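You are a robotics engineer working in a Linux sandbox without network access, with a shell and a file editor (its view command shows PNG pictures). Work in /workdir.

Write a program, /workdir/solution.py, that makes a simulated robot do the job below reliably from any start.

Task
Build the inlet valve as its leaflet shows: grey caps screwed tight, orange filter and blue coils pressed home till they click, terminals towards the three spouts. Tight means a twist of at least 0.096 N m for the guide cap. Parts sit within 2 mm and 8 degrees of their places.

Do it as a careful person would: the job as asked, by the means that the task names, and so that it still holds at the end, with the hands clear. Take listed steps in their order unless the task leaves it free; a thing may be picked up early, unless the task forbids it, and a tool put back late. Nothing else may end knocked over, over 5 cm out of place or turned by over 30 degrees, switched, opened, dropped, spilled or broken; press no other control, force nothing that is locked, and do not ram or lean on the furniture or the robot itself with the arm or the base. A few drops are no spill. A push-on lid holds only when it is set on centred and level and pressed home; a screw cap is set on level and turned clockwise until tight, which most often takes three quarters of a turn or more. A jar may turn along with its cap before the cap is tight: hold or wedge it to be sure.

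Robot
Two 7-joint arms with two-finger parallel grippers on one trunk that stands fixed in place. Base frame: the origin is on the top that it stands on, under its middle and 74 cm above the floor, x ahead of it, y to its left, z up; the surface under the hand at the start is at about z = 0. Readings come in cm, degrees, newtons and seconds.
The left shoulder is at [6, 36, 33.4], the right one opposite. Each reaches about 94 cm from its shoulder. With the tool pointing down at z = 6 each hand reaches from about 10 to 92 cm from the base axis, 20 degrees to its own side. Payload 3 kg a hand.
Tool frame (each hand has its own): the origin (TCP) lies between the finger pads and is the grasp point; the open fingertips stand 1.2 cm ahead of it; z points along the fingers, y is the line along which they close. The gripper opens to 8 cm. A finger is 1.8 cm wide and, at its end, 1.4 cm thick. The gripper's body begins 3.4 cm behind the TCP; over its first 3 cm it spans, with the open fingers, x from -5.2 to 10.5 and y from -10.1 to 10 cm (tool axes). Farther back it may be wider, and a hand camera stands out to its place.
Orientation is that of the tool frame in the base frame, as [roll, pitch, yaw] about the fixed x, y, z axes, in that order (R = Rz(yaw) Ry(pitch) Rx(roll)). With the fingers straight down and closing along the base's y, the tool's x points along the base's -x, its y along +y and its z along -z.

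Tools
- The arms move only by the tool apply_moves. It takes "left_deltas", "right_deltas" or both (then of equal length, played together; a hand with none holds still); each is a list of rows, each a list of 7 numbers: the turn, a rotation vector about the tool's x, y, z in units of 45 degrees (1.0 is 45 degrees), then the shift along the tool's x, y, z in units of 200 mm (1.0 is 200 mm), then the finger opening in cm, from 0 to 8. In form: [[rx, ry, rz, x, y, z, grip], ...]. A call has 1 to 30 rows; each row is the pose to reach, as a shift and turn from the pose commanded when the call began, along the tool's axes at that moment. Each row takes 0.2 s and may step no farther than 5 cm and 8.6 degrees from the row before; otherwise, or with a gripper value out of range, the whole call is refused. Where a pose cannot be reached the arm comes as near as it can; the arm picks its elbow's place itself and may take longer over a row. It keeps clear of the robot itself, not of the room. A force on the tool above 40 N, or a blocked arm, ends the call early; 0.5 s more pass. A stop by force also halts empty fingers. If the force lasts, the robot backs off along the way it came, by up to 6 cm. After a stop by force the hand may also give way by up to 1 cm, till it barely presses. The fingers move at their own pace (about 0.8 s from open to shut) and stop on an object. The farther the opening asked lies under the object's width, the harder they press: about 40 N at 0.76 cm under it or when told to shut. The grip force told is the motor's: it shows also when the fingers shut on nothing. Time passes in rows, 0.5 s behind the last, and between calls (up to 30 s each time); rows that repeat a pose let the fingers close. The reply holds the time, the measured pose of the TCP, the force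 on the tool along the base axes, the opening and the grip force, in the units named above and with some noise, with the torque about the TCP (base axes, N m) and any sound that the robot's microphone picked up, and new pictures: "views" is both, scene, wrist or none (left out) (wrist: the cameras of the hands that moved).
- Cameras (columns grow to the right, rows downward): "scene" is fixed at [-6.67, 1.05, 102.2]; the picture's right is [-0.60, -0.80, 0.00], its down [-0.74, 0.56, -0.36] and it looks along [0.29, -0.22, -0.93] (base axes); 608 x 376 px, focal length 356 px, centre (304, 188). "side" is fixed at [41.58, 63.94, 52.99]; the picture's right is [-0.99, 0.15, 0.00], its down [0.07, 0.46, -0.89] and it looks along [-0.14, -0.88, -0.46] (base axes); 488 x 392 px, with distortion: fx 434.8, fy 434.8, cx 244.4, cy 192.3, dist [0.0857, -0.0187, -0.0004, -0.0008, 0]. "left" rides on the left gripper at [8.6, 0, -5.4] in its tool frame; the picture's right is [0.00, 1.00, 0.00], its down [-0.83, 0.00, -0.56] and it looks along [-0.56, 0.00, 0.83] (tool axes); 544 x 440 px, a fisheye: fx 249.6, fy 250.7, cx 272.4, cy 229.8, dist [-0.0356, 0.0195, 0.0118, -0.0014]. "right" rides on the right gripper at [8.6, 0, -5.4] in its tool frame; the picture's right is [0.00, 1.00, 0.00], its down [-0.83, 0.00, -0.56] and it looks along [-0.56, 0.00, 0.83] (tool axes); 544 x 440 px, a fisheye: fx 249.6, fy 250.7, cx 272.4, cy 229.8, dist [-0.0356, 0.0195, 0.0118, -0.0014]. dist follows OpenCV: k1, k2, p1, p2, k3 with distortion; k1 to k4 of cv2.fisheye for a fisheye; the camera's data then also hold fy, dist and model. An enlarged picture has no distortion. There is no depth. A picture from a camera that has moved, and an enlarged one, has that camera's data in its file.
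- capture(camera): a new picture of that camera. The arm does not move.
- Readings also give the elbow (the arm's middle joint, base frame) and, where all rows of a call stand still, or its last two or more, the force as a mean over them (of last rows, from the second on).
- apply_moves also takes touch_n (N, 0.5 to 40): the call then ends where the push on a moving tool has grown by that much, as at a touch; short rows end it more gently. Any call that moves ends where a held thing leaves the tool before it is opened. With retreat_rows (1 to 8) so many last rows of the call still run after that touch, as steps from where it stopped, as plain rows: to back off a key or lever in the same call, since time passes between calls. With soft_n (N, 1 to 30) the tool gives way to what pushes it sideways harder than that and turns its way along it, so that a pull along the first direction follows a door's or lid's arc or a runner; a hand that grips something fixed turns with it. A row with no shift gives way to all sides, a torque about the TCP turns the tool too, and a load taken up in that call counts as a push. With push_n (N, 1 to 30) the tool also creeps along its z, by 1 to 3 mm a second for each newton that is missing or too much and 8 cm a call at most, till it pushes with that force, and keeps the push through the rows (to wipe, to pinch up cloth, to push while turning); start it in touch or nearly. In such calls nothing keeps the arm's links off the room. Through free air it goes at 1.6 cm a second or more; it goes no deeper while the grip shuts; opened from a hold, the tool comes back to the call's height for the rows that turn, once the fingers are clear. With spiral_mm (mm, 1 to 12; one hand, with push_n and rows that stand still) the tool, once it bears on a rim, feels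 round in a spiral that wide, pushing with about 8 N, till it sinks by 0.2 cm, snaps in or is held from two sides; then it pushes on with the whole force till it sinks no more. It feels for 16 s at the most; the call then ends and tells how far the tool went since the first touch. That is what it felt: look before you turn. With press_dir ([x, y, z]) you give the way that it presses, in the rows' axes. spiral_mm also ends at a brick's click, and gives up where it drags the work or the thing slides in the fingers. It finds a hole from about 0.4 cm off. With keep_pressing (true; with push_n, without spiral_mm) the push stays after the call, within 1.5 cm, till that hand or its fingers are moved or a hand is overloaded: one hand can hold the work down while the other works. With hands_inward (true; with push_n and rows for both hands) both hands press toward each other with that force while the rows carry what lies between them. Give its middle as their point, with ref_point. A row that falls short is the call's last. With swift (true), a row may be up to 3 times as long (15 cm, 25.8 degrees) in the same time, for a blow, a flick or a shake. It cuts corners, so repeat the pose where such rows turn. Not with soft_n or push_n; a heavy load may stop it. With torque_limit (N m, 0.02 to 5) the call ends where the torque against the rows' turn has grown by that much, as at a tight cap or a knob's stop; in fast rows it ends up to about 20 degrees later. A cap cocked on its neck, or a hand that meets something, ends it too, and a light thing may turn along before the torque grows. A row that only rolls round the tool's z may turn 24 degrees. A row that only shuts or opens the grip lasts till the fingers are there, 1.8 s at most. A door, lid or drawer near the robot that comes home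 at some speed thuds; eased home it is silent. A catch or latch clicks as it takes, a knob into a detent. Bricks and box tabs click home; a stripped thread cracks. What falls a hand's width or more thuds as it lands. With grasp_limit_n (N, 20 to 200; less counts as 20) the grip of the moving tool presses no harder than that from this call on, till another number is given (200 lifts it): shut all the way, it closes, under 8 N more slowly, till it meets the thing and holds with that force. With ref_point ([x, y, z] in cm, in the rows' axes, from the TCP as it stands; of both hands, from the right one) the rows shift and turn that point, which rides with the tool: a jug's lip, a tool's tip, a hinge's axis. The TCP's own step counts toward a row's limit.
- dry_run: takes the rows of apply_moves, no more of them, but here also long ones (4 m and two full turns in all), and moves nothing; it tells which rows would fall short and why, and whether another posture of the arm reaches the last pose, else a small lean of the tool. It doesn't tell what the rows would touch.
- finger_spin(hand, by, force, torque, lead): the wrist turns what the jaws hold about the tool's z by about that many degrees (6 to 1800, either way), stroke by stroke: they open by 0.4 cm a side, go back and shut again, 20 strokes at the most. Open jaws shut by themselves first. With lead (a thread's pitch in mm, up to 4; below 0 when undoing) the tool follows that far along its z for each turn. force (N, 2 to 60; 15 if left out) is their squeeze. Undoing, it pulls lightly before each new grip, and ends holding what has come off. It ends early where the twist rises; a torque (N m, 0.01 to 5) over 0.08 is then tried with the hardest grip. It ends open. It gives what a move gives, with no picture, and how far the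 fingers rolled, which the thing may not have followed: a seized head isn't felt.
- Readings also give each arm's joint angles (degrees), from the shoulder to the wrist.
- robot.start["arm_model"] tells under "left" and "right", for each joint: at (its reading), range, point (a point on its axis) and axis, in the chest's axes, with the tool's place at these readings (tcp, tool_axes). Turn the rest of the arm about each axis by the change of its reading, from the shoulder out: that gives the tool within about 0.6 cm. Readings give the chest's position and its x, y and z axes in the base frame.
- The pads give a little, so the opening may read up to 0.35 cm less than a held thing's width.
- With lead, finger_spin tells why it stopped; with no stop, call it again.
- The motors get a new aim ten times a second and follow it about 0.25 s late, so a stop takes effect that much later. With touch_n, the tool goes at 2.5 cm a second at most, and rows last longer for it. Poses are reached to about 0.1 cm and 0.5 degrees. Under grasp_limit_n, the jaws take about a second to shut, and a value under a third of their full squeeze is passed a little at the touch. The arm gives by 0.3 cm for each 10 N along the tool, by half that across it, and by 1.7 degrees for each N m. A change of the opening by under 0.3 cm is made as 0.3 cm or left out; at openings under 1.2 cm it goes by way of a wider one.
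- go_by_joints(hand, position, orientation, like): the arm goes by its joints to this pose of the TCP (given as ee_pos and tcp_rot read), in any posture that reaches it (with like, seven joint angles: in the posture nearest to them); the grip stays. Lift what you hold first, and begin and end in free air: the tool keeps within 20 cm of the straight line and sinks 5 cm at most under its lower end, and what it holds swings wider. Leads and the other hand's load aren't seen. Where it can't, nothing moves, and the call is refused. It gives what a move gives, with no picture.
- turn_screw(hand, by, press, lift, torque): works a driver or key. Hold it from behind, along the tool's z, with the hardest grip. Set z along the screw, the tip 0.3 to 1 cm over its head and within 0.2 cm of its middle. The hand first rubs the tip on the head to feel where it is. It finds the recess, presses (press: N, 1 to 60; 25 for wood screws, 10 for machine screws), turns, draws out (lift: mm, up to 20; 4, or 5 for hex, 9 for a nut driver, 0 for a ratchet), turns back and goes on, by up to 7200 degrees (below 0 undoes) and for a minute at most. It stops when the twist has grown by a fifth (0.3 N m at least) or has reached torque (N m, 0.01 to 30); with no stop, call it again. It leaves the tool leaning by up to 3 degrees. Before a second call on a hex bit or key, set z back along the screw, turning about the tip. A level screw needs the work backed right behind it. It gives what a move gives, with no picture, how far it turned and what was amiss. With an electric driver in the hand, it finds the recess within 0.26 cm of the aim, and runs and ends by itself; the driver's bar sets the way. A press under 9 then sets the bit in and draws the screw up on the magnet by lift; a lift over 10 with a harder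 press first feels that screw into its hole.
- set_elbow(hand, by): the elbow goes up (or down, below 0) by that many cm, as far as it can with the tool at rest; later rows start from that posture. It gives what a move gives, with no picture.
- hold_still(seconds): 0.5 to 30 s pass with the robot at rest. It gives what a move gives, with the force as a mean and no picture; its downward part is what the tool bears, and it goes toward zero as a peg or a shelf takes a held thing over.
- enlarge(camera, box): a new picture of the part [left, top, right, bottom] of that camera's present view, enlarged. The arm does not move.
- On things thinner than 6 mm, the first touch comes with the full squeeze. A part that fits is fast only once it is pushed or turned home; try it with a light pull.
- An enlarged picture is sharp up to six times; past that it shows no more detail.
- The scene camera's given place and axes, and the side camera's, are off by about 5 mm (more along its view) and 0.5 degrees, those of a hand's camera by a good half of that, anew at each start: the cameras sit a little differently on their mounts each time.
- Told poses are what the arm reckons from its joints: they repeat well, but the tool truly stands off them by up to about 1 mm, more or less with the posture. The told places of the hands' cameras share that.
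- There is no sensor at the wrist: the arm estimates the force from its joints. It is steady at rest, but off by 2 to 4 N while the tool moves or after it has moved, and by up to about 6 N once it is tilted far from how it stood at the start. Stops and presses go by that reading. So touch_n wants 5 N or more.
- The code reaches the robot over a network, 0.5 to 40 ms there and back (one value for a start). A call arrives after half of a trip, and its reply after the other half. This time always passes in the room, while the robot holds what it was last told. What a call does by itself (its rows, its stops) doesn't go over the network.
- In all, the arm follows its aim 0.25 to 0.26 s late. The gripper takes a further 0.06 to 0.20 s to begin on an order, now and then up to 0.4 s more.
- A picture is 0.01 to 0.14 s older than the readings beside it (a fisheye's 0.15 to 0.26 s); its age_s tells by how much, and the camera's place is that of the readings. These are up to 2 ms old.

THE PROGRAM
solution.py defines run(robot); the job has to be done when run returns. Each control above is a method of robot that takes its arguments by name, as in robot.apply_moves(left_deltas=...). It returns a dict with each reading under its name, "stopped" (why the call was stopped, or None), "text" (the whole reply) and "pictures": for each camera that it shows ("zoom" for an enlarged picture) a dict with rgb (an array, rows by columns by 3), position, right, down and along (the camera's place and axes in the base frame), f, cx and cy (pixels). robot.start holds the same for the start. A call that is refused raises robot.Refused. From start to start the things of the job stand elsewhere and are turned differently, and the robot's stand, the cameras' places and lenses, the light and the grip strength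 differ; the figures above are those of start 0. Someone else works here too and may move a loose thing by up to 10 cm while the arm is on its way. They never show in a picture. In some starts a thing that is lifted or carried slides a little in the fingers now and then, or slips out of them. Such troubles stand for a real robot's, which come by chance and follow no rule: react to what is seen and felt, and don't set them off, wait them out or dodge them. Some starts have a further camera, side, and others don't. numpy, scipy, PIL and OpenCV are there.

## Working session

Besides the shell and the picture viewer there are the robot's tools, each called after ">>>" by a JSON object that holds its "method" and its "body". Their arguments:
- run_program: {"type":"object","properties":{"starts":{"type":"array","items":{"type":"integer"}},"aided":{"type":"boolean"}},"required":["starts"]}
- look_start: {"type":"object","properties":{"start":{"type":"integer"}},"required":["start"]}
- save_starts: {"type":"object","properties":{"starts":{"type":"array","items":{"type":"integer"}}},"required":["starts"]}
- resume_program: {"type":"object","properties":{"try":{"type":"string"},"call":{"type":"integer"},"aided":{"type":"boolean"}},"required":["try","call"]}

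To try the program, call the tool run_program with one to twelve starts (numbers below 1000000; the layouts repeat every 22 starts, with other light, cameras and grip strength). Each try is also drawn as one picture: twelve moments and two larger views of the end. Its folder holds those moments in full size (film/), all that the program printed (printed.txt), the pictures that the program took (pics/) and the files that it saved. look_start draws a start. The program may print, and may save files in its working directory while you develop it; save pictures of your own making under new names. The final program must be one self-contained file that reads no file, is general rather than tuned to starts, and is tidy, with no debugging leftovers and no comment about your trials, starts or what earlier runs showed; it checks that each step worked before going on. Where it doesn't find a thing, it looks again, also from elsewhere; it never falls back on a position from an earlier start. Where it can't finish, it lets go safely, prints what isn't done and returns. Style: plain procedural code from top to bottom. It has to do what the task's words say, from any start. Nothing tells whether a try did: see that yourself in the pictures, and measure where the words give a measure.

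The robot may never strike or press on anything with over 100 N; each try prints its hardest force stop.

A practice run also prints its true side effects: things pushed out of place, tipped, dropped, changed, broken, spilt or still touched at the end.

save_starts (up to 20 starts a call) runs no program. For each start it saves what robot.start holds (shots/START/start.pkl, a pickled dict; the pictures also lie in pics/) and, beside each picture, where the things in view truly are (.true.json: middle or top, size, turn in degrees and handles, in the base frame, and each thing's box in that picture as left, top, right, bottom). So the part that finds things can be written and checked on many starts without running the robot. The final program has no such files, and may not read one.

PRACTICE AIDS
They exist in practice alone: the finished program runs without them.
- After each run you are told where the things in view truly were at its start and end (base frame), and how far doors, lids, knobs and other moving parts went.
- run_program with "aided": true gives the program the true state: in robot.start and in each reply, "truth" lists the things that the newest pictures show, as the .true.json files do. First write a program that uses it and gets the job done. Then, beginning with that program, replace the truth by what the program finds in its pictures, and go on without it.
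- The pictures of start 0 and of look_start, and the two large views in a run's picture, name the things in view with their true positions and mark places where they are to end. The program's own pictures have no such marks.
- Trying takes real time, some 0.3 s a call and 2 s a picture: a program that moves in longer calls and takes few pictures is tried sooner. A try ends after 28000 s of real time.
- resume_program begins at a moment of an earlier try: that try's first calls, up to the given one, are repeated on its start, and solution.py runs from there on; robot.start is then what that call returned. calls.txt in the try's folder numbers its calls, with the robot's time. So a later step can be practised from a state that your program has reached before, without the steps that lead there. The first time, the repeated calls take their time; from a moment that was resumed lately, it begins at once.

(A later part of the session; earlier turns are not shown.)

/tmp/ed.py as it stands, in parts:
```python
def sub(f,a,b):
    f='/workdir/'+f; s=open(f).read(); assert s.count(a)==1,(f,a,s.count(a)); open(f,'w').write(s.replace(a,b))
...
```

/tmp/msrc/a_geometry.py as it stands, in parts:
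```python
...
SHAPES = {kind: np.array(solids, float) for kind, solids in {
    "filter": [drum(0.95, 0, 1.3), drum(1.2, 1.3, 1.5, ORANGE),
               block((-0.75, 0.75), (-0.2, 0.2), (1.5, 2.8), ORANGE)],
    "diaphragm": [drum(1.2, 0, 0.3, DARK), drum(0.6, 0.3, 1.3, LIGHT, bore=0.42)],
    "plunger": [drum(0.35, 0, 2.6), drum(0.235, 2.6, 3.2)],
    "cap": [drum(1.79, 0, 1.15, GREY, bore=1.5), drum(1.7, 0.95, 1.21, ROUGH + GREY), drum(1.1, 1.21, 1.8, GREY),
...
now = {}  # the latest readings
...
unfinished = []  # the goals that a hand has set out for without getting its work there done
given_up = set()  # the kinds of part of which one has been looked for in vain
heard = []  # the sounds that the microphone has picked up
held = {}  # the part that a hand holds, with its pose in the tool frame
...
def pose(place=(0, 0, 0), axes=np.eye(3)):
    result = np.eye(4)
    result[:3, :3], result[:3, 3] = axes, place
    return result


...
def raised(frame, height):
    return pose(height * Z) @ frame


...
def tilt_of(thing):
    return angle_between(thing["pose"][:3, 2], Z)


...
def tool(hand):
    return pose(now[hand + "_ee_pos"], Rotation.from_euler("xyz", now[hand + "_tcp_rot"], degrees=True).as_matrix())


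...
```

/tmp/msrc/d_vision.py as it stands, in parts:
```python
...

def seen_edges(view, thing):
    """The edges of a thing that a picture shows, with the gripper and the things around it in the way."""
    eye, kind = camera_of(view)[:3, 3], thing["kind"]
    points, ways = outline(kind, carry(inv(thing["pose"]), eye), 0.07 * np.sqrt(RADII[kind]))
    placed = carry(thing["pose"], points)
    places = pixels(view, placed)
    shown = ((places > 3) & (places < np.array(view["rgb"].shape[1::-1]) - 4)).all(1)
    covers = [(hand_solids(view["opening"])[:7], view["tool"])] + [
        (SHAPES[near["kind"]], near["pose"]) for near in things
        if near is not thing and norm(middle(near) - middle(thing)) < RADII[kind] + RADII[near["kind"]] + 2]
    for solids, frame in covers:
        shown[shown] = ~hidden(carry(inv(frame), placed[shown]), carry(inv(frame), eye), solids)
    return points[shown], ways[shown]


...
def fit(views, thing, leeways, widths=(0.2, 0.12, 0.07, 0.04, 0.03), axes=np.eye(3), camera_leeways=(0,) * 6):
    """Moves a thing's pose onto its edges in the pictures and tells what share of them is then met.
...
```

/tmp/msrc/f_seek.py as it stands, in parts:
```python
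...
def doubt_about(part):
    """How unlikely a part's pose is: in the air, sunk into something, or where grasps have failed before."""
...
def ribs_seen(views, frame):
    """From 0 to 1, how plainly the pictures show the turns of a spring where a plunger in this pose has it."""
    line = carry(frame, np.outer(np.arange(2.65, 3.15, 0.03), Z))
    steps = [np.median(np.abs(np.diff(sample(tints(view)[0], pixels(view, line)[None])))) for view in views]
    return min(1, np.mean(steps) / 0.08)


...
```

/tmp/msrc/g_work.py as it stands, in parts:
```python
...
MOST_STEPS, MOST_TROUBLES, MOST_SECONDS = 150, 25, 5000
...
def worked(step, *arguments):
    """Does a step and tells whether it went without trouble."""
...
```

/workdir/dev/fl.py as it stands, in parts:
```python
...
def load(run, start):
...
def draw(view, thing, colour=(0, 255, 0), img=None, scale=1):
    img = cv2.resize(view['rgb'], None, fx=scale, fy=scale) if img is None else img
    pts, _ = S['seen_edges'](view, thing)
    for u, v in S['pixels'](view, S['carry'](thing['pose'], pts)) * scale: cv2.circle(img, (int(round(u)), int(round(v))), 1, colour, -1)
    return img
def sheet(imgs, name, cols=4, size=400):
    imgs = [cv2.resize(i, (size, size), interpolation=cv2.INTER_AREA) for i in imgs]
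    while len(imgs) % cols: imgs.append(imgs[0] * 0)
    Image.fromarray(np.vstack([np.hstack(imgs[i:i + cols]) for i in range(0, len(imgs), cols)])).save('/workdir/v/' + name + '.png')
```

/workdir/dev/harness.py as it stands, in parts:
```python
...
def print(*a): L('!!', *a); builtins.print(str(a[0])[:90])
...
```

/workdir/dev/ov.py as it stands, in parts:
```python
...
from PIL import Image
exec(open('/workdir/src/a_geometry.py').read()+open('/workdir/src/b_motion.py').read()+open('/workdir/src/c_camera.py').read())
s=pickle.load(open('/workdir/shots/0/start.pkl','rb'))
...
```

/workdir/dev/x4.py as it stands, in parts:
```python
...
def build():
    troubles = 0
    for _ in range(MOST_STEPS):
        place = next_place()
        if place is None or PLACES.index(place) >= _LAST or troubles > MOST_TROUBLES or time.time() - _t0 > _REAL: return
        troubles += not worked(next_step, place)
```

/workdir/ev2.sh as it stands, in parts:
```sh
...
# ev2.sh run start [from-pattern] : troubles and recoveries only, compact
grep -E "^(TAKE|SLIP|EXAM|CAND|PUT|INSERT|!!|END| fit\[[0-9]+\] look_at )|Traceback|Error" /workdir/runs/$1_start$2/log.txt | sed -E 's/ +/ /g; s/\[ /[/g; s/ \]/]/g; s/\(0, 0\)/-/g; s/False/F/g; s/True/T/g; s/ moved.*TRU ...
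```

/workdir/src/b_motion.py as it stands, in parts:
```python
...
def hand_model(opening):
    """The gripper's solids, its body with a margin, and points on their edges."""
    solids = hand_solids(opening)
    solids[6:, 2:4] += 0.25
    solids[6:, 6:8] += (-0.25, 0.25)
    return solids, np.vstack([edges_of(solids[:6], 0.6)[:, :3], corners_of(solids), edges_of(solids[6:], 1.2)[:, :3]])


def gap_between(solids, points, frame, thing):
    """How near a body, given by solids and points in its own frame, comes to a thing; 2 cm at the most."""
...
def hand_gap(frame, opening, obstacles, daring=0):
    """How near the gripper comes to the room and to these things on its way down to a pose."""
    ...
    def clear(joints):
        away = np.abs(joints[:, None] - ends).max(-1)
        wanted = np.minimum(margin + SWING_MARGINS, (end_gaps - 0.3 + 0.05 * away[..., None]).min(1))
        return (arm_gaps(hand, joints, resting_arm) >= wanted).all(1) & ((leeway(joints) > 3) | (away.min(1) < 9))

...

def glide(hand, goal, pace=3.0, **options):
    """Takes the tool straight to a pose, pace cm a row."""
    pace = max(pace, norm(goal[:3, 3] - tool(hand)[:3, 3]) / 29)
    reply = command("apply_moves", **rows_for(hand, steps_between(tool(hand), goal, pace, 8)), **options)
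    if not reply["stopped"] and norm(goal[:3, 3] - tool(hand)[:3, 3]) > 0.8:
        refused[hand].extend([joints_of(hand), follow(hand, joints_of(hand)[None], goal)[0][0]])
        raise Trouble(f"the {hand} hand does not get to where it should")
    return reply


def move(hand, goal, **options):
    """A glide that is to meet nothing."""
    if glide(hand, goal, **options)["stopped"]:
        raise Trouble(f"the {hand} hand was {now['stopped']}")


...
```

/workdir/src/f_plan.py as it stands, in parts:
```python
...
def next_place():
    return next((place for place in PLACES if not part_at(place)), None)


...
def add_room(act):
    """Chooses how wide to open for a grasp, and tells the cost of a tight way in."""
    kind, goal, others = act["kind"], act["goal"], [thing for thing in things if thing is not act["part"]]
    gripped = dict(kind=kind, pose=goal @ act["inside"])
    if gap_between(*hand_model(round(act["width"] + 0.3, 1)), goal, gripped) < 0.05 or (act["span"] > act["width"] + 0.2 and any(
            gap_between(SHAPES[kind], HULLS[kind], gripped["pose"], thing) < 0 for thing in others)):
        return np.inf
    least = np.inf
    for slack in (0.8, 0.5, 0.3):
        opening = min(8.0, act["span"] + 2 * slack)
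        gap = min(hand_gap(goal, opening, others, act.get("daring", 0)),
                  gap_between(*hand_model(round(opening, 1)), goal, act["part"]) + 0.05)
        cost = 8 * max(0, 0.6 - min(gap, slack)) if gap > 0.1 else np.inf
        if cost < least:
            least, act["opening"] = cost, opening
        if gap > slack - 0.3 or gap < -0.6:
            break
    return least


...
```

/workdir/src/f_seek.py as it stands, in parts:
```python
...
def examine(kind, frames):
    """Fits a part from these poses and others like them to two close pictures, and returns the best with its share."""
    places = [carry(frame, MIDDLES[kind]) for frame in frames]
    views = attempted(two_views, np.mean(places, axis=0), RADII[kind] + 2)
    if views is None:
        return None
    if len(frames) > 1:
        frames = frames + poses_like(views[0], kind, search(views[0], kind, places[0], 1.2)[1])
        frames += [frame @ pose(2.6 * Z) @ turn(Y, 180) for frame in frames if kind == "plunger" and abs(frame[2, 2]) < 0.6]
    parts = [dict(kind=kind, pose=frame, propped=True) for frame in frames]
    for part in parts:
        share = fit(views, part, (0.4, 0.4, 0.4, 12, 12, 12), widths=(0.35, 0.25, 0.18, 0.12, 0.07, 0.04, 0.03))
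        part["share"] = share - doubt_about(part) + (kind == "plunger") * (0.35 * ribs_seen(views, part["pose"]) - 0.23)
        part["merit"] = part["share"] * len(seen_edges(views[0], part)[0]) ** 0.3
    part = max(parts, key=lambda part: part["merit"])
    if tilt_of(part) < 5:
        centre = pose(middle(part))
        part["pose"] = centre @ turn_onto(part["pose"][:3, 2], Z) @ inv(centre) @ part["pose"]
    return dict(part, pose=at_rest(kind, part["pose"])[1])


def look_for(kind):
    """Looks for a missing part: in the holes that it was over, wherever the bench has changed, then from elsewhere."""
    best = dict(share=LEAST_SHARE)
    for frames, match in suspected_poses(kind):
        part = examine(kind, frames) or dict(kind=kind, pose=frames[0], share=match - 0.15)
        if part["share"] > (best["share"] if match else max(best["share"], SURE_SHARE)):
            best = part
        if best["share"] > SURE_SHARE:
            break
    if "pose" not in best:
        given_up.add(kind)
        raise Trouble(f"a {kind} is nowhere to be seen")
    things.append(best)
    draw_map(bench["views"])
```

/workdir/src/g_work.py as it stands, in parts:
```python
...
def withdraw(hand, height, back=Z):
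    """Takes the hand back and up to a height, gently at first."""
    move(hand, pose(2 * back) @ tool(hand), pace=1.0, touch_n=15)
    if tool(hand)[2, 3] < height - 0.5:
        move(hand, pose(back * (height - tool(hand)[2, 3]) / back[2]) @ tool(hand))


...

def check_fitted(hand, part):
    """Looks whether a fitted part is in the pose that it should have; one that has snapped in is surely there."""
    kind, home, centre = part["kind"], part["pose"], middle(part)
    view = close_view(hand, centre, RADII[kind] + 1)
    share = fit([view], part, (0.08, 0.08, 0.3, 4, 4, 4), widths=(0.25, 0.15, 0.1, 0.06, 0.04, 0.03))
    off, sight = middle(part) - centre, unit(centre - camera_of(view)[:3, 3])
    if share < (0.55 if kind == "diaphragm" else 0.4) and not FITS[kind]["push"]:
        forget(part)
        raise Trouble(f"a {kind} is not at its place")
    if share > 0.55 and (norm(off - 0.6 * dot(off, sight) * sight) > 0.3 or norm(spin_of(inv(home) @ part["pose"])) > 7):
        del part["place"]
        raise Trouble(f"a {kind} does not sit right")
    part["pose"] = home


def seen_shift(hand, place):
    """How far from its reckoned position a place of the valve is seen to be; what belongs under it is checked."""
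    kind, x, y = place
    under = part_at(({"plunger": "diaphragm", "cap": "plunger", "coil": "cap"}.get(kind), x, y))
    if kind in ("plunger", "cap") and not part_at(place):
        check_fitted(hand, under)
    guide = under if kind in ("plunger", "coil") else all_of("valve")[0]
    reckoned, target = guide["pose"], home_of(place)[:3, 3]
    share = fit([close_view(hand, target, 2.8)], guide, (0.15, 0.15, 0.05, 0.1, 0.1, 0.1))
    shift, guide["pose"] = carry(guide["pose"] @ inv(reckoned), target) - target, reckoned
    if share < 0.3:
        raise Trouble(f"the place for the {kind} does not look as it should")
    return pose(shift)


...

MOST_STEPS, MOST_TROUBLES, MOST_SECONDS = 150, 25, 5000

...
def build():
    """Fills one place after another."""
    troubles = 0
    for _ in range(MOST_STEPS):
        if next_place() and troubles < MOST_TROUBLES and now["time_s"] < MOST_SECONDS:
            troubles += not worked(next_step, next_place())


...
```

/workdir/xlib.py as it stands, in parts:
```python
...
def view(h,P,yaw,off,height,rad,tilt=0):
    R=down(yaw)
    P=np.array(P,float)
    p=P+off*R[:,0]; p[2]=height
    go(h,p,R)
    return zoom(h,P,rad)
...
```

```bash
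cd /workdir && for s in 24 26 27 30 33 34 36 37 40 41 42 43; do awk -v s=$s '/^TAKE/{t=$0} /look_at_held/{ if ($5<0.42) print s, substr(t,1,95), "|", $1,$3,$5, $0 ~ /TRUE/ ? substr($0, index($0," at ")) : ""}' runs/042_start$s/log.txt | cut -c1-260; done
```

```text
24 TAKE cap right at [ 12.18 -49.51   1.31] hold 2 10 ((1, 0.3), (0, -20), False) lean 10 fits Fal | fit[53] cap 0.09  at [ 11.53 -50.23   7.54] tilt 70.8 moved [-0.17 -0.01 -0.19] [ 0.05 -0.   -0.07] TRUE [12.4, -49.3, 6.2] tilt 112 yaw -148.0
24 TAKE cap right at [ 12.18 -49.51   1.31] hold 2 10 ((1, 0.3), (0, -20), False) lean 10 fits Fal | fit[54] cap 0.22  at [33.   -8.02  3.98] tilt 90.1 moved [-0.11 -0.   -0.16] [-0.02 -0.    0.01] TRUE [29.8, -7.5, 3.2] tilt 175 yaw -21.0
26 TAKE cap left at [ 41.11 -13.65   1.31] hold 2 0 ((0, 0), (0, 0), False) lean 10 fits False cos | fit[117] cap 0.15  at [ 40.65 -13.2   11.61] tilt 89.6 moved [-0.05 -0.01 -0.05] [-0.11 -0.    0.04] TRUE [41.1, -13.7, 11.1] tilt 109 yaw 148.0
26 TAKE cap left at [ 41.11 -13.65   1.31] hold 2 0 ((0, 0), (0, 0), False) lean 10 fits False cos | fit[118] cap 0.20  at [43.38 -5.78  4.16] tilt 90.2 moved [-0.36  0.02 -0.35] [ 0.18  0.   -0.01] TRUE [43.2, -6.5, 3.3] tilt 109 yaw 107.0
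26 TAKE coil left at [ 22.6  -38.83   1.4 ] hold 0 -30 ((0, 0), (0, 0), False) lean -30 fits False | fit[137] coil 0.37  at [ 31.13 -39.65  12.99] tilt 1.0 moved [0.18 0.03 0.06] [-0.01 -0.87  0.26] TRUE [31.5, -39.8, 12.9] tilt 0 yaw -24.0
26 TAKE coil left at [ 22.6  -38.83   1.4 ] hold 0 -30 ((0, 0), (0, 0), False) lean -30 fits False | fit[138] coil 0.40  at [ 18.86 -10.27   3.44] tilt 0.6 moved [0.22 0.02 0.07] [-0.06 -0.6   0.17] TRUE [19.3, -10.2, 3.4] tilt 0 yaw 0.0
30 TAKE coil right at [ 18.11 -43.95   1.4 ] hold 0 -30 ((0, 0), (0, 0), False) lean -40 fits Fals | fit[55] coil 0.37  at [ 18.11 -43.47  11.02] tilt 0.9 moved [0.2  0.04 0.06] [-0.3  -0.88  0.35] TRUE [18.1, -43.9, 11.0] tilt 0 yaw -90.0
30 TAKE plunger right at [ 25.09 -21.03   1.9 ] hold 0 0 ((0, 0), (0, 0), False) lean -0 fits True | fit[96] plunger 0.29  at [ 25.13 -20.92   8.  ] tilt 0.4 moved [-0.06  0.02 -0.07] [ 0.1   0.26 -0.  ] TRUE [25.1, -21.0, 7.9] tilt 1 yaw 90.0
33 TAKE cap right at [ 28.34 -49.08   1.31] hold 0 -15 ((0, 0), (0, 0), False) lean 10 fits False  | fit[100] cap 0.27  at [43.05 -6.06  4.97] tilt 41.5 moved [0.01 0.03 0.  ] [-0.01  0.59  0.08] TRUE [43.1, -6.1, 4.9] tilt 44 yaw 110.0
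33 TAKE cap left at [ 43.84 -19.83   1.31] hold 2 0 ((0, 0), (0, 0), False) lean -0 fits False cos | fit[107] cap 0.25  at [ 43.7  -20.6   11.53] tilt 90.2 moved [ 0.01 -0.03 -0.01] [-0.27  0.   -0.02] TRUE [43.8, -20.0, 11.1] tilt 108 yaw -96.0
33 TAKE cap left at [ 43.84 -19.83   1.31] hold 2 0 ((0, 0), (0, 0), False) lean -0 fits False cos | fit[108] cap 0.28  at [42.99 -1.99  3.79] tilt 90.1 moved [-0.01 -0.02 -0.02] [-0.22 -0.    0.04] TRUE [43.3, -1.4, 3.3] tilt 108 yaw -117.0
34 TAKE cap left at [ 43.   -27.02   1.31] hold 2 0 ((0, 0), (0, 0), False) lean -0 fits False cos | fit[116] cap 0.22  at [ 43.   -26.43  11.71] tilt 90.2 moved [-0.24 -0.02 -0.21] [-0.12  0.   -0.16] TRUE [42.8, -27.1, 11.1] tilt 109 yaw 113.0
34 TAKE cap left at [ 43.   -27.02   1.31] hold 2 0 ((0, 0), (0, 0), False) lean -0 fits False cos | fit[117] cap 0.18  at [43.2  -5.96  3.88] tilt 89.8 moved [-0.14 -0.03 -0.13] [-0.2  -0.   -0.11] TRUE [43.2, -6.6, 3.3] tilt 109 yaw 136.0
36 TAKE coil right at [ 19.1  -55.04   1.4 ] hold 1 10 ((1, 0.3), (0, 10), False) lean 25 fits Fal | fit[54] coil 0.41  at [ 19.06 -55.21   7.62] tilt 9.5 moved [-0.17  0.01 -0.06] [-0.21  3.62  0.21] TRUE [19.2, -55.3, 7.5] tilt 3 yaw -108.0
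36 TAKE coil right at [ 19.1  -55.04   1.4 ] hold 1 10 ((1, 0.3), (0, 10), False) lean 25 fits Fal | fit[55] coil 0.41  at [42.97 -6.03  3.45] tilt 5.0 moved [0.02 0.   0.02] [-0.21  0.46  0.17] TRUE [43.1, -6.0, 3.4] tilt 6 yaw -59.0
36 TAKE filter left at [15.89 -4.28  0.98] hold 2 0 ((0, 0), (0, 0), True) lean 20 fits False cost | fit[60] filter 0.37  at [15.9  -4.26 12.8 ] tilt 127.2 moved [0.12 0.01 0.1 ] [-0.02  0.02 -0.02] TRUE [16.2, -4.2, 13.3] tilt 0 yaw -79.0
36 TAKE filter left at [15.89 -4.28  0.98] hold 2 0 ((0, 0), (0, 0), True) lean 20 fits False cost | fit[61] filter 0.38  at [ 17.04 -10.01   2.99] tilt 111.1 moved [0.12 0.01 0.11] [-0.04 -0.82 -0.03] TRUE [17.5, -10.0, 3.5] tilt 15 yaw -90.0
36 TAKE cap right at [ 45.97 -41.43   1.31] hold 2 0 ((0, 0), (0, 0), False) lean -0 fits False co | fit[129] cap 0.28  at [ 46.36 -41.96  11.8 ] tilt 90.0 moved [-0.15 -0.01 -0.2 ] [-0.03  0.    0.01] TRUE [46.2, -41.4, 11.1] tilt 110 yaw -70.0
36 TAKE cap right at [ 45.97 -41.43   1.31] hold 2 0 ((0, 0), (0, 0), False) lean -0 fits False co | fit[130] cap 0.12  at [46.88  4.03  3.76] tilt 90.0 moved [-0.02  0.01 -0.  ] [0.07 0.   0.02] TRUE [46.3, 4.2, 3.3] tilt 110 yaw -10.0
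37 TAKE plunger right at [ 33.6  -21.06   1.9 ] hold 0 0 ((0, 0), (0, 0), False) lean -0 fits True | fit[83] plunger 0.29  at [ 31.22 -43.42   6.91] tilt 0.3 moved [0.25 0.03 0.35] [ 0.19  0.41 -0.  ] TRUE [31.0, -43.7, 7.3] tilt 0 yaw -120.0
37 TAKE plunger right at [ 29.4  -21.04   1.9 ] hold 0 0 ((0, 0), (0, 0), False) lean -0 fits True | fit[86] plunger 0.41  at [ 29.46 -21.09   8.01] tilt 0.2 moved [-0.04  0.02 -0.01] [ 0.01 -0.43  0.  ] TRUE [29.5, -21.0, 8.0] tilt 1 yaw 90.0
37 TAKE cap right at [ 33.01 -63.92   1.31] hold 0 0 ((0, 0), (0, 0), False) lean 10 fits False co | fit[114] cap 0.38  at [ 45.   -18.2    4.87] tilt 43.3 moved [-0.11  0.07 -0.07] [-0.07  2.2   0.4 ] TRUE [45.0, -18.1, 4.9] tilt 45 yaw -112.0
40 TAKE cap right at [ 44.4  -44.09   1.31] hold 2 0 ((0, 0), (0, 0), False) lean -0 fits False co | fit[111] cap 0.24  at [ 44.83 -44.54  11.69] tilt 89.6 moved [-0.21  0.04 -0.14] [0.27 0.   0.07] TRUE [44.3, -44.2, 11.1] tilt 109 yaw -57.0
40 TAKE cap right at [ 44.4  -44.09   1.31] hold 2 0 ((0, 0), (0, 0), False) lean -0 fits False co | fit[112] cap 0.19  at [43.17 -6.12  3.92] tilt 89.9 moved [-0.13  0.   -0.14] [ 0.07 -0.    0.01] TRUE [43.3, -5.4, 3.3] tilt 109 yaw -120.0
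40 TAKE cap right at [ 39.73 -51.56   1.31] hold 2 0 ((0, 0), (0, 0), False) lean 10 fits False co | fit[123] cap 0.08  at [ 40.32 -51.84  11.66] tilt 89.6 moved [-0.08 -0.02 -0.05] [-0.21 -0.    0.01] TRUE [39.7, -51.7, 11.1] tilt 110 yaw -10.0
40 TAKE cap right at [ 39.73 -51.56   1.31] hold 2 0 ((0, 0), (0, 0), False) lean 10 fits False co | fit[124] cap 0.23  at [42.79 -6.03  3.47] tilt 90.3 moved [0.21 0.01 0.22] [ 0.09 -0.   -0.03] TRUE [43.0, -6.6, 3.2] tilt 110 yaw 65.0
40 TAKE coil right at [ 23.84 -52.94   1.4 ] hold 0 -15 ((0, 0), (0, 0), False) lean -40 fits Fals | fit[154] coil 0.40  at [ 23.89 -53.19  13.07] tilt 0.6 moved [0.13 0.06 0.12] [ 0.51 -0.41  0.24] TRUE [23.9, -53.3, 13.1] tilt 1 yaw 168.0
41 TAKE cap right at [ 34.72 -56.8    1.31] hold 1 10 ((0, 0), (1, 0), False) lean -50 fits False  | fit[56] cap 0.37  at [22.97 -8.09  3.68] tilt 118.1 moved [0.19 0.02 0.09] [ 0.41  2.37 -0.16] TRUE [23.1, -8.2, 3.7] tilt 121 yaw -138.0
41 TAKE cap left at [ 18.82 -28.86   1.31] hold 2 -15 ((0, 0), (0, 0), False) lean 10 fits False c | fit[116] cap 0.26  at [ 26.56 -24.4   12.07] tilt 90.1 moved [-0.37 -0.02 -0.48] [-0.04  0.    0.05] TRUE [27.0, -24.9, 11.1] tilt 109 yaw 145.0
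41 TAKE cap left at [ 18.82 -28.86   1.31] hold 2 -15 ((0, 0), (0, 0), False) lean 10 fits False c | fit[117] cap 0.23  at [42.76 -2.13  3.95] tilt 90.2 moved [-0.23 -0.03 -0.19] [-0.16 -0.    0.01] TRUE [43.1, -2.6, 3.3] tilt 109 yaw 161.0
43 TAKE cap left at [ 20.77 -41.75   1.31] hold 2 0 ((0, 0), (0, -20), False) lean -0 fits False c | fit[44] cap 0.07  at [ 29.11 -45.31  12.36] tilt 70.1 moved [ 0. -0. -0.] [-0.05 -0.   -0.01] TRUE [29.7, -44.3, 11.2] tilt 113 yaw -110.0
43 TAKE cap left at [ 20.77 -41.75   1.31] hold 2 0 ((0, 0), (0, -20), False) lean -0 fits False c | fit[45] cap 0.07  at [44.95  7.95  3.85] tilt 89.9 moved [-0.   -0.   -0.01] [-0.01 -0.   -0.02] TRUE [43.2, 5.1, 3.1] tilt 176 yaw 67.0
43 TAKE cap left at [38.85 -9.17  1.31] hold 2 0 ((0, 0), (0, 0), False) lean -0 fits False cost 1 | fit[97] cap 0.29  at [39.29 -8.49 11.89] tilt 89.9 moved [-0.18 -0.01 -0.16] [-0.17  0.    0.03] TRUE [39.0, -9.1, 11.3] tilt 109 yaw 79.0
43 TAKE cap left at [38.85 -9.17  1.31] hold 2 0 ((0, 0), (0, 0), False) lean -0 fits False cost 1 | fit[98] cap 0.19  at [45.3   7.83  4.12] tilt 90.2 moved [-0.32 -0.01 -0.34] [-0.09  0.   -0.1 ] TRUE [44.7, 7.5, 3.3] tilt 109 yaw 60.0
43 TAKE cap left at [ 39.35 -18.56   1.31] hold 2 0 ((0, 0), (0, 0), False) lean -0 fits False cos | fit[100] cap 0.25  at [ 39.51 -19.22  11.58] tilt 90.1 moved [-0.07  0.   -0.01] [-0.08  0.    0.01] TRUE [39.6, -18.7, 11.2] tilt 108 yaw -74.0
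43 TAKE cap left at [ 39.35 -18.56   1.31] hold 2 0 ((0, 0), (0, 0), False) lean -0 fits False cos | fit[101] cap 0.26  at [ 37.32 -36.15   4.23] tilt 90.6 moved [-0.34 -0.04 -0.37] [-0.34 -0.    0.  ] TRUE [37.3, -35.5, 3.5] tilt 108 yaw -98.0
```

```bash
cd /workdir && for s in 24 26 30 33 34 36 37 40 41 42 43; do awk '/LEFT (coil|filter)/{c=0; on=1} on{c++; if (c>=2 && c<=4) printf "%s ", $0; if (c==4){print ""; on=0}}' runs/042_start$s/log.txt | sed -E 's/q\[[^]]*\]//g; s/  +/ /g' | cut -c1-230; done | head -50; grep -n "def tool" -A8 src/a_geometry.py
```

```text
 #128 253s ap l n2 [ 36.62 -23.47 6.02] F[-0.6, 4.3, 13.6] op 1.41 42.6 #129 254s ap l n1 [ 36.63 -23.47 6.02] F[0.1, 0.7, 1.9] op 2.11 0.1 #130 256s ap l n2 {'touch_n': 15} [ 36.5 -23.49 7.5 ] F[0.3, -0.1, 0.7] op 2.11 0.1 
 #582 1092s ap l n3 [ 31.03 -23.49 7.18] F[-0.3, 7.0, 16.0] op 3.12 43.0 #583 1094s ap l n1 [ 31.03 -23.49 7.18] F[0.5, -0.2, 0.3] op 3.82 0.1 #584 1095s ap l n2 {'touch_n': 15} [ 30.97 -23.52 8.5 ] F[-0.6, -0.6, -0.6] op 3.82 0.0
 #643 1186s ap l n3 [ 31.05 -18.29 7.26] F[2.6, 4.7, 12.7] op 3.12 43.4 #644 1188s ap l n1 [ 31.04 -18.29 7.25] F[0.8, 0.0, 0.5] op 3.82 0.1 #645 1189s ap l n2 {'touch_n': 15} [ 30.96 -18.33 8.64] F[0.0, 1.3, 0.0] op 3.82 0.1 
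 #710 1284s ap l n3 [ 31.03 -28.66 7.24] F[-1.4, 11.2, 16.3] op 3.12 42.7 #711 1286s ap l n1 [ 31.03 -28.66 7.23] F[1.0, 1.2, 1.2] op 3.82 0.1 #712 1287s ap l n2 {'touch_n': 15} [ 30.92 -28.76 8.52] F[-0.3, -0.2, 0.4] op 3.82 0.0 
 #133 238s ap l n2 [ 36.59 -23.6 6.12] F[-1.7, 3.5, 12.1] op 0.3 44.4 #134 240s ap l n1 [ 36.59 -23.6 6.12] F[1.4, 1.6, -0.9] op 1.0 0.0 #135 241s ap l n3 {'touch_n': 15} [ 36.67 -23.51 7.56] F[0.9, 0.7, -1.0] op 1.0 0.0 
 #672 1199s ap l n3 [ 31. -23.52 7.23] F[-1.9, 2.6, 15.5] op 3.12 45.6 #673 1201s ap l n1 [ 31. -23.52 7.23] F[0.2, -0.4, 0.2] op 3.82 0.0 #674 1202s ap l n2 {'touch_n': 15} [ 31.09 -23.46 8.55] F[0.6, 1.4, -0.7] op 3.82 0.2 
 #731 1294s ap l n3 [ 30.94 -18.36 7.26] F[0.3, 5.6, 12.9] op 3.12 44.9 #732 1295s ap l n1 [ 30.94 -18.36 7.26] F[1.2, 0.3, 1.1] op 3.82 0.1 #733 1296s ap l n2 {'touch_n': 15} [ 30.92 -18.26 8.77] F[0.2, 1.3, -0.7] op 3.82 0.1 
 #790 1390s ap l n3 [ 31. -28.75 7.21] F[-3.6, 6.4, 16.3] op 3.12 44.7 #791 1392s ap l n1 [ 30.99 -28.74 7.2 ] F[-0.1, 0.5, 0.3] op 3.82 0.1 #792 1393s ap l n2 {'touch_n': 15} [ 31.05 -28.66 8.34] F[0.8, 0.2, -0.6] op 3.82 0.0 
 #134 244s ap r n2 [ 36.64 -43.62 6.09] F[-0.8, 0.4, 4.7] op 0.31 31.7 #135 245s ap r n1 [ 36.64 -43.62 6.09] F[0.0, -0.2, 0.4] op 1.01 0.0 #136 247s ap r n2 {'touch_n': 15} [ 36.64 -43.65 7.93] F[0.4, -0.6, -0.5] op 1.01 0.0 
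 #712 1290s ap r n3 [ 30.93 -43.5 7.22] F[-0.7, -1.3, 0.1] op 3.15 31.8 #713 1291s ap r n1 [ 30.94 -43.5 7.22] F[-0.5, -1.0, 0.8] op 3.83 0.1 #714 1292s ap r n2 {'touch_n': 15} [ 30.97 -43.47 9.23] F[0.0, -0.9, -0.2] op 3.83 0.1 
 #774 1376s ap r n2 [ 31. -38.29 7.22] F[4.8, 0.1, 4.2] op 3.15 31.7 #775 1377s ap r n1 [ 31. -38.29 7.22] F[0.5, -1.1, 1.8] op 3.83 0.1 #776 1379s ap r n2 {'touch_n': 15} [ 30.85 -38.29 9.17] F[0.4, -1.1, -0.6] op 3.83 0.1 
 #830 1465s ap r n3 [ 31.11 -48.69 7.25] F[2.4, 0.6, 9.3] op 3.15 31.7 #831 1466s ap r n1 [ 31.11 -48.69 7.24] F[0.4, -0.8, -0.1] op 3.83 0.0 #832 1467s ap r n2 {'touch_n': 15} [ 31.01 -48.67 8.97] F[-1.1, -0.3, -0.5] op 3.83 0.1 
 #164 297s ap l n2 [ 36.42 -23.53 6.06] F[-0.8, 2.0, 12.1] op 1.43 31.6 #165 299s ap l n1 [ 36.42 -23.53 6.05] F[-1.1, -1.3, -0.8] op 2.11 0.1 #166 300s ap l n3 {'touch_n': 15} [ 36.31 -23.55 7.55] F[-2.5, -0.4, 0.4] op 2.11 0.1 
 #666 1203s ap l n3 [ 31.01 -23.53 7.2 ] F[-3.7, 4.0, 15.0] op 3.13 32.7 #667 1204s ap l n1 [ 31.01 -23.52 7.19] F[-3.2, -1.0, 0.9] op 3.84 0.2 #668 1206s ap l n3 {'touch_n': 15} [ 31.02 -23.52 8.53] F[-3.4, -1.9, 0.3] op 3.84 0.1
 #733 1310s ap l n3 [ 30.97 -18.34 7.26] F[0.1, 0.9, 14.5] op 3.13 31.8 #734 1311s ap l n1 [ 30.98 -18.33 7.26] F[-0.9, -1.2, 0.7] op 3.84 0.1 #735 1313s ap l n2 {'touch_n': 15} [ 30.93 -18.29 8.68] F[-0.4, -2.0, 0.0] op 3.84 0.2 
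 #790 1399s ap l n3 [ 31.01 -28.76 7.2 ] F[-5.0, 5.3, 15.6] op 3.13 31.7 #791 1401s ap l n1 [ 31.01 -28.75 7.19] F[-2.2, -2.0, 1.3] op 3.84 0.0 #792 1402s ap l n3 {'touch_n': 15} [ 30.99 -28.73 8.47] F[-1.9, -0.3, 0.5] op 3.84 0.1
 #105 191s ap l n2 [ 36.61 -23.45 6.1 ] F[-0.9, 4.8, 13.8] op 1.41 42.8 #106 193s ap l n1 [ 36.61 -23.44 6.09] F[1.2, -0.6, 0.3] op 2.11 0.1 #107 194s ap l n2 {'touch_n': 15} [ 36.62 -23.35 7.48] F[0.5, 0.0, -0.6] op 2.11 0.1 
 #683 1216s ap l n3 [ 31.1 -23.48 7.06] F[-1.8, 10.6, 16.7] op 3.11 42.7 #684 1218s ap l n1 [ 31.1 -23.47 7.05] F[0.7, -0.7, -1.2] op 3.81 0.1 #685 1219s ap l n3 {'touch_n': 15} [ 30.98 -23.57 8.27] F[1.3, -1.3, -2.1] op 3.81 0.1 
 #764 1345s ap l n3 [ 31.21 -18.28 7.21] F[-0.8, 7.1, 14.3] op 3.11 43.5 #765 1347s ap l n1 [ 31.21 -18.28 7.21] F[0.5, -0.1, -1.0] op 3.81 0.1 #766 1348s ap l n3 {'touch_n': 15} [ 31.12 -18.31 8.5 ] F[1.3, 0.5, -1.7] op 3.81 0.0 
 #831 1453s ap l n3 [ 31.05 -28.68 7.09] F[-3.5, 8.5, 16.5] op 3.11 42.4 #832 1454s ap l n1 [ 31.06 -28.68 7.08] F[-0.1, -0.4, 0.1] op 3.81 0.0 #833 1456s ap l n2 {'touch_n': 15} [ 31.05 -28.67 8.31] F[-0.9, -0.1, 0.0] op 3.81 0.1
 #203 360s ap l n2 [ 36.62 -23.48 6.08] F[-0.1, 3.5, 12.8] op 0.32 30.0 #204 362s ap l n1 [ 36.61 -23.47 6.07] F[0.3, -0.2, -0.2] op 1.02 0.1 #205 363s ap l n2 {'touch_n': 15} [ 36.56 -23.37 7.43] F[0.4, 0.3, 0.4] op 1.02 0.1 
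 #787 1432s ap l n3 [ 30.96 -23.49 7.15] F[-2.8, 5.5, 14.7] op 3.14 30.2 #788 1434s ap l n1 [ 30.97 -23.48 7.14] F[0.2, -1.5, 1.2] op 3.84 0.0 #789 1435s ap l n3 {'touch_n': 15} [ 30.97 -23.46 8.55] F[-0.5, -0.9, 0.8] op 3.84 0.2 
 #861 1546s ap l n3 [ 30.98 -18.29 7.16] F[-0.7, 3.7, 14.3] op 3.14 30.4 #862 1547s ap l n1 [ 30.98 -18.29 7.16] F[0.3, -1.8, -0.1] op 3.84 0.1 #863 1548s ap l n2 {'touch_n': 15} [ 30.97 -18.26 8.51] F[1.3, -2.1, -1.1] op 3.84 0.2
 #917 1636s ap l n3 [ 31.05 -28.67 7.21] F[0.2, 5.2, 15.3] op 3.14 30.4 #918 1638s ap l n1 [ 31.05 -28.66 7.21] F[1.0, -0.7, 1.5] op 3.84 0.1 #919 1639s ap l n3 {'touch_n': 15} [ 31.02 -28.63 8.46] F[0.6, 0.0, -0.5] op 3.84 0.0 
 #170 303s ap r n1 [ 36.72 -43.48 6.25] F[0.5, -1.7, -0.3] op 2.11 0.0 #171 305s ap r n2 {'touch_n': 15} [ 36.67 -43.48 8.3 ] F[-0.5, -2.5, -2.5] op 2.11 0.1 #172 306s ap r n2 [ 36.67 -43.47 13.95] F[-0.1, -1.7, -1.7] op 2.11 0.1 
 #689 1261s ap r n3 [ 30.87 -43.49 7.11] F[-0.7, 3.9, 5.2] op 3.12 33.8 #690 1263s ap r n1 [ 30.86 -43.49 7.1 ] F[-1.2, -1.7, -0.6] op 3.84 0.1 #691 1264s ap r n2 {'touch_n': 15} [ 30.86 -43.54 9.04] F[-1.4, -0.7, -1.1] op 3.84 0.
 #750 1354s ap r n3 [ 31.01 -38.27 7.57] F[-1.2, -1.9, -0.4] op 3.12 34.2 #751 1356s ap r n1 [ 31.06 -38.17 7.55] F[-1.2, -0.4, -0.5] op 3.82 0.0 #752 1357s ap r n3 {'touch_n': 15} [ 30.98 -38.22 9.57] F[0.0, -1.0, -2.2] op 3.82 0
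 #807 1445s ap r n3 [ 31.13 -48.67 7.17] F[0.8, 0.0, 5.3] op 3.12 34.0 #808 1446s ap r n1 [ 31.13 -48.67 7.17] F[-1.1, 0.0, 0.7] op 3.84 0.1 #809 1448s ap r n2 {'touch_n': 15} [ 31.06 -48.67 8.89] F[-2.6, -1.7, -1.0] op 3.84 0.0 
 #130 229s ap l n2 [ 36.6 -23.58 6.09] F[-0.5, -1.5, 13.4] op 0.33 30.3 #131 231s ap l n1 [ 36.6 -23.57 6.08] F[0.1, -1.8, 1.6] op 1.01 0.0 #132 232s ap l n2 {'touch_n': 15} [ 36.63 -23.41 7.5 ] F[1.7, -1.2, -0.1] op 1.01 0.1 
 #700 1240s ap l n3 [ 31.04 -23.5 7.2 ] F[-2.4, 6.0, 15.2] op 3.15 30.1 #701 1242s ap l n1 [ 31.04 -23.49 7.19] F[-1.1, 0.2, 1.1] op 3.83 0.0 #702 1243s ap l n3 {'touch_n': 15} [ 31.02 -23.41 8.63] F[0.2, -0.4, -0.9] op 3.83 0.0 
 #757 1324s ap l n3 [ 31.07 -18.29 7.19] F[0.7, 1.3, 12.9] op 3.15 29.5 #758 1326s ap l n1 [ 31.07 -18.29 7.19] F[0.0, -0.7, 1.7] op 3.83 0.2 #759 1327s ap l n3 {'touch_n': 15} [ 31. -18.26 8.65] F[0.2, -1.0, -0.8] op 3.83 0.0 
 #837 1440s ap l n3 [ 31.04 -28.71 7.19] F[-3.2, 6.9, 16.4] op 3.15 29.7 #838 1442s ap l n1 [ 31.04 -28.71 7.19] F[-0.1, -1.2, 1.6] op 3.83 0.0 #839 1444s ap l n3 {'touch_n': 15} [ 31.02 -28.68 8.54] F[-0.1, -0.6, -1.3] op 3.83 0.
 #130 258s ap l n3 [ 36.65 -23.51 5.92] F[-3.1, 5.8, 15.3] op 1.41 31.2 #131 260s ap l n1 [ 36.64 -23.5 5.92] F[-3.2, 1.2, 0.8] op 2.11 0.0 #132 261s ap l n2 {'touch_n': 15} [ 36.65 -23.45 7.34] F[-0.2, 0.4, -0.8] op 2.11 0.0 
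 #641 1169s ap l n3 [ 30.89 -23.5 7.18] F[-3.0, 2.5, 14.4] op 3.14 31.1 #642 1170s ap l n1 [ 30.89 -23.5 7.18] F[-0.5, -0.4, 3.7] op 3.84 0.1 #643 1172s ap l n2 {'touch_n': 15} [ 30.94 -23.42 8.64] F[-0.3, 0.9, 1.3] op 3.84 0.0 
 #725 1294s ap l n3 [ 30.93 -18.32 7.23] F[-3.7, 5.4, 13.3] op 3.14 31.0 #726 1296s ap l n1 [ 30.93 -18.31 7.23] F[-0.7, -0.2, 3.3] op 3.84 0.0 #727 1297s ap l n2 {'touch_n': 15} [ 30.87 -18.36 8.83] F[-2.6, 1.2, -0.5] op 3.84 0.0
 #791 1402s ap l n3 [ 30.93 -28.73 7.24] F[-4.1, 6.1, 16.5] op 3.14 31.1 #792 1404s ap l n1 [ 30.93 -28.73 7.23] F[-0.2, 1.0, 4.2] op 3.84 0.0 #793 1406s ap l n2 {'touch_n': 15} [ 30.96 -28.65 8.63] F[-0.2, -0.3, 0.5] op 3.84 0.1 
 #158 286s ap l n2 [ 36.76 -23.46 6. ] F[-1.4, 4.7, 13.3] op 1.43 32.2 #159 287s ap l n1 [ 36.76 -23.45 5.99] F[-0.5, 1.2, 1.3] op 2.12 0.0 #160 288s ap l n2 {'touch_n': 15} [ 36.68 -23.42 7.48] F[-0.4, -0.7, -0.5] op 2.12 0.1 
 #661 1197s ap l n3 [ 31.01 -23.47 7.19] F[-3.0, 8.8, 18.1] op 3.15 32.7 #662 1199s ap l n1 [ 31.01 -23.46 7.18] F[0.9, 0.0, -0.1] op 3.84 0.1 #663 1200s ap l n2 {'touch_n': 15} [ 30.98 -23.44 8.41] F[-0.1, -0.1, -1.0] op 3.84 0.1
 #725 1294s ap l n3 [ 31.12 -18.27 7.19] F[-1.2, 7.3, 12.6] op 3.15 32.4 #726 1296s ap l n1 [ 31.12 -18.27 7.18] F[-0.1, 1.7, 0.6] op 3.84 0.2 #727 1298s ap l n2 {'touch_n': 15} [ 31.06 -18.23 8.65] F[-0.5, -0.2, 0.3] op 3.84 0.0 
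 #785 1383s ap l n3 [ 31.06 -28.66 7.48] F[-3.3, 6.3, 16.6] op 3.15 31.8 #786 1385s ap l n1 [ 31.05 -28.66 7.48] F[-1.8, -0.2, 1.7] op 3.84 0.0 #787 1386s ap l n2 {'touch_n': 15} [ 31.08 -28.65 8.82] F[-0.8, 0.3, -1.0] op 3.84 0.0
 #180 385s ap l n2 [ 31.64 -18.49 6.03] F[-0.2, 5.6, 8.3] op 1.4 37.1 #181 387s ap l n1 [ 31.63 -18.48 6.03] F[-0.4, -1.2, -0.7] op 2.12 0.1 #182 388s ap l n3 {'touch_n': 15} [ 31.59 -18.53 7.71] F[-0.4, -2.1, -1.0] op 2.12 0.0 
 #714 1382s ap l n3 [ 26.04 -18.46 6.99] F[0.8, 5.4, 13.0] op 3.13 37.0 #715 1383s ap l n1 [ 26.04 -18.46 6.98] F[0.8, -0.4, -0.6] op 3.82 0.0 #716 1385s ap l n2 {'touch_n': 15} [ 25.96 -18.51 8.37] F[1.9, 0.1, -2.3] op 3.82 0.1 
 #776 1474s ap l n3 [ 26.07 -13.31 7.02] F[-0.4, 5.0, 9.8] op 3.13 37.1 #777 1476s ap l n1 [ 26.07 -13.31 7.02] F[2.2, -0.3, 0.2] op 3.82 0.0 #778 1477s ap l n2 {'touch_n': 15} [ 26.01 -13.34 8.64] F[1.3, -1.6, -0.4] op 3.82 0.1 
 #836 1570s ap l n3 [ 26.03 -23.66 6.98] F[0.7, 9.6, 14.0] op 3.13 37.2 #837 1571s ap l n1 [ 26.03 -23.65 6.97] F[1.2, -1.1, -0.8] op 3.82 0.0 #838 1573s ap l n2 {'touch_n': 15} [ 25.99 -23.7 8.35] F[1.2, -2.9, -2.0] op 3.82 0.0 
265:def tool_at(hand, joints):
266-    axes, origins = link_frames(hand, joints)
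267-    return pose(origins[0, 6], axes[0, 6])
268-
269-
270-def postures(hand, goal):
271-    """The postures that reach a pose, for all settings of the last joint in steps."""
272-    last = np.tile(np.arange(LIMITS[6, 0] + 2, LIMITS[6, 1], 5.0), 4)
273-    wrist_side = np.repeat([1, 1, -1, -1], len(last) // 4)
--
323:def tool(hand):
324-    return pose(now[hand + "_ee_pos"], Rotation.from_euler("xyz", now[hand + "_tcp_rot"], degrees=True).as_matrix())
325-
326-
327-def joints_of(hand):
328-    return np.array(now[hand + "_joint angles"], float)
329-
330-
331-def other(hand):
```

```bash
cd /workdir && cp -r src /tmp/src_after_042 && cat > /tmp/e1.py <<'E'
exec(open('/workdir/dev/ed.py').read())
sub('src/d_vision.py', '''    for solids, frame in covers:
        shown[shown]''', '''    if held and held["kind"] != kind:
        covers.append((SHAPES[held["kind"]], view["tool"] @ held["inside"]))
    for solids, frame in covers:
        shown[shown]''')
sub('src/d_vision.py', 'with the gripper and the things around it in the way', 'with the gripper, its load and the things around in the way')
sub('src/f_seek.py', '''        part["share"] = share - doubt_about(part) + (kind == "plunger") * (0.35 * ribs_seen(views, part["pose"]) - 0.23)
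''', '''        ribbed = kind == "plunger" and tilt_of(part) > 45
        part["share"] = share - doubt_about(part) + ribbed * (0.35 * ribs_seen(views, part["pose"]) - 0.23)
''')
sub('src/f_seek.py', 'given_up.add(kind)', 'given_up.append(kind)')
sub('src/a_geometry.py', 'given_up = set()  # the kinds of part of which one has been looked for in vain', 'given_up = []  # the kind of part of each search that was in vain')
sub('src/g_work.py', 'MOST_STEPS, MOST_TROUBLES, MOST_SECONDS = 150, 25, 5000', 'MOST_STEPS, MOST_TROUBLES, MOST_SEARCHES, MOST_SECONDS = 150, 25, 3, 3200')
sub('src/g_work.py', '''        if next_place() and troubles < MOST_TROUBLES and now["time_s"] < MOST_SECONDS:
            troubles += not worked(next_step, next_place())
''', '''        place = next_place()
        if not place or troubles >= MOST_TROUBLES or given_up.count(place[0]) >= MOST_SEARCHES or now["time_s"] > MOST_SECONDS:
            return
        troubles += not worked(next_step, place)
''')
sub('src/b_motion.py', '''def glide(hand, goal, pace=3.0, **options):''', '''def glide(hand, goal, pace=3.0, tolerance=0.8, **options):''')
sub('src/b_motion.py', '''tool(hand)[:3, 3]) > 0.8:
        refused''', '''tool(hand)[:3, 3]) > tolerance:
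        refused''')
sub('src/g_work.py', '''    """Takes the hand back and up to a height, gently at first."""
    move(hand, pose(2 * back) @ tool(hand), pace=1.0, touch_n=15)''', '''    """Takes the hand back and up to a height, gently at first; after a push the arm lags behind."""
    move(hand, pose(2 * back) @ tool(hand), pace=1.0, tolerance=1.6, touch_n=15)''')
sub('src/f_plan.py', '''        gap = min(hand_gap(goal, opening, others, act.get("daring", 0)),
                  gap_between(*hand_model(round(opening, 1)), goal, act["part"]) + 0.05)
        cost = 8 * max(0, 0.6 - min(gap, slack)) if gap > 0.1 else np.inf
''', '''        own = [gap_between(*hand_model(round(opening, 1)), raised(goal, up), act["part"]) + 0.05 for up in (0, 0.8, 1.6)]
        gap, overhang = min(hand_gap(goal, opening, others, act.get("daring", 0)), own[0]), min(own[0], 0.4) - min(own)
        cost = 8 * max(0, 0.6 - min(gap, slack)) + 25 * max(0, overhang) if gap > 0.1 else np.inf
''')
E
python /tmp/e1.py && cat > /tmp/t2.py <<'E'
exec(open('/workdir/dev/fl.py').read())
g = S
import re
def held_at(n, i):
    log = open(f'/workdir/runs/042_start{n}/log.txt').read()
    call = int(re.findall(r'STEP #(\d+)', log[:log.index(f' fit[{i}] ')])[-1])
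    states, _ = pickle.load(open(f'/workdir/runs/042_start{n}/states.pkl', 'rb'))
    return pickle.loads(states[call])['held']
imgs = []
for n in (24, 26, 27, 30, 33, 34, 36, 37, 40, 41, 42, 43):
    recs, get = load('042', n)
    for i, r in enumerate(recs):
        if r['who'] in ('check_fitted', 'seen_shift') and r['share'] < 0.68:
            r = get(i); g['held'].clear(); g['held'].update(held_at(n, i))
            t = dict(kind=r['kind'], pose=r['start'].copy())
            s = g['fit'](r['views'], t, r['leeways'], **r['k'])
            print(n, i, r['who'], r['kind'], g['held'].get('kind'), f"{r['share']:.2f} -> {s:.2f}", len(g['seen_edges'](r['views'][0], t)[0]), (t['pose'][:3, 3] - r['end'][:3, 3]))
            if r['share'] < 0.58: imgs.append(draw(r['views'][0], t))
sheet(imgs[:8], 'a')
E
python /tmp/t2.py; cat dev/exl.py
```

```text
24 73 seen_shift valve diaphragm 0.64 -> 0.64 219 [0. 0. 0.]
26 79 seen_shift valve diaphragm 0.64 -> 0.64 239 [0. 0. 0.]
27 87 seen_shift diaphragm plunger 0.65 -> 0.65 216 [0. 0. 0.]
27 101 check_fitted plunger cap 0.35 -> 0.56 36 [0.   0.   0.11]
30 72 seen_shift valve diaphragm 0.64 -> 0.64 208 [0. 0. 0.]
30 88 check_fitted plunger plunger 0.63 -> 0.63 117 [0. 0. 0.]
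30 133 seen_shift valve None 0.51 -> 0.51 30 [0. 0. 0.]
30 134 seen_shift valve None 0.42 -> 0.42 30 [0. 0. 0.]
33 77 seen_shift valve diaphragm 0.66 -> 0.66 236 [0. 0. 0.]
34 71 seen_shift valve diaphragm 0.67 -> 0.67 221 [0. 0. 0.]
37 128 seen_shift valve None 0.37 -> 0.37 22 [0. 0. 0.]
37 131 seen_shift cap coil 0.65 -> 0.65 334 [0. 0. 0.]
40 138 seen_shift valve cap 0.68 -> 0.68 189 [0. 0. 0.]
42 65 seen_shift valve diaphragm 0.67 -> 0.67 245 [0. 0. 0.]
42 70 seen_shift valve diaphragm 0.67 -> 0.67 234 [0. 0. 0.]
43 119 check_fitted plunger cap 0.63 -> 0.63 75 [0. 0. 0.]
43 120 seen_shift valve cap 0.66 -> 0.66 188 [0. 0. 0.]
import sys; sys.path.insert(0,'/workdir/dev')
from dr import *
_E={}
def exam(run,n,i):
    if (run,n) not in _E: _E[run,n]=pickle.load(open(f'/workdir/runs/{run}_start{n}/exams.pkl','rb'))
    if i is None: return _E[run,n]
    e=_E[run,n][i]; S['things'][:]=[dict(t) for t in e['things']]; S['mount'].update(e['mount']); S['bench_tint'].update(e['tint'])
    return e,[pic(n,v,run) for v in e.get('views',e.get('scan'))]
if __name__=='__main__':
    ims=[]
    for a in sys.argv[2:]:
        e,V=exam(sys.argv[1],*map(int,a.split('/'))); ims+=[draw(v,e['result']) for v in V]
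    sheet(ims,'a',4,340)
```

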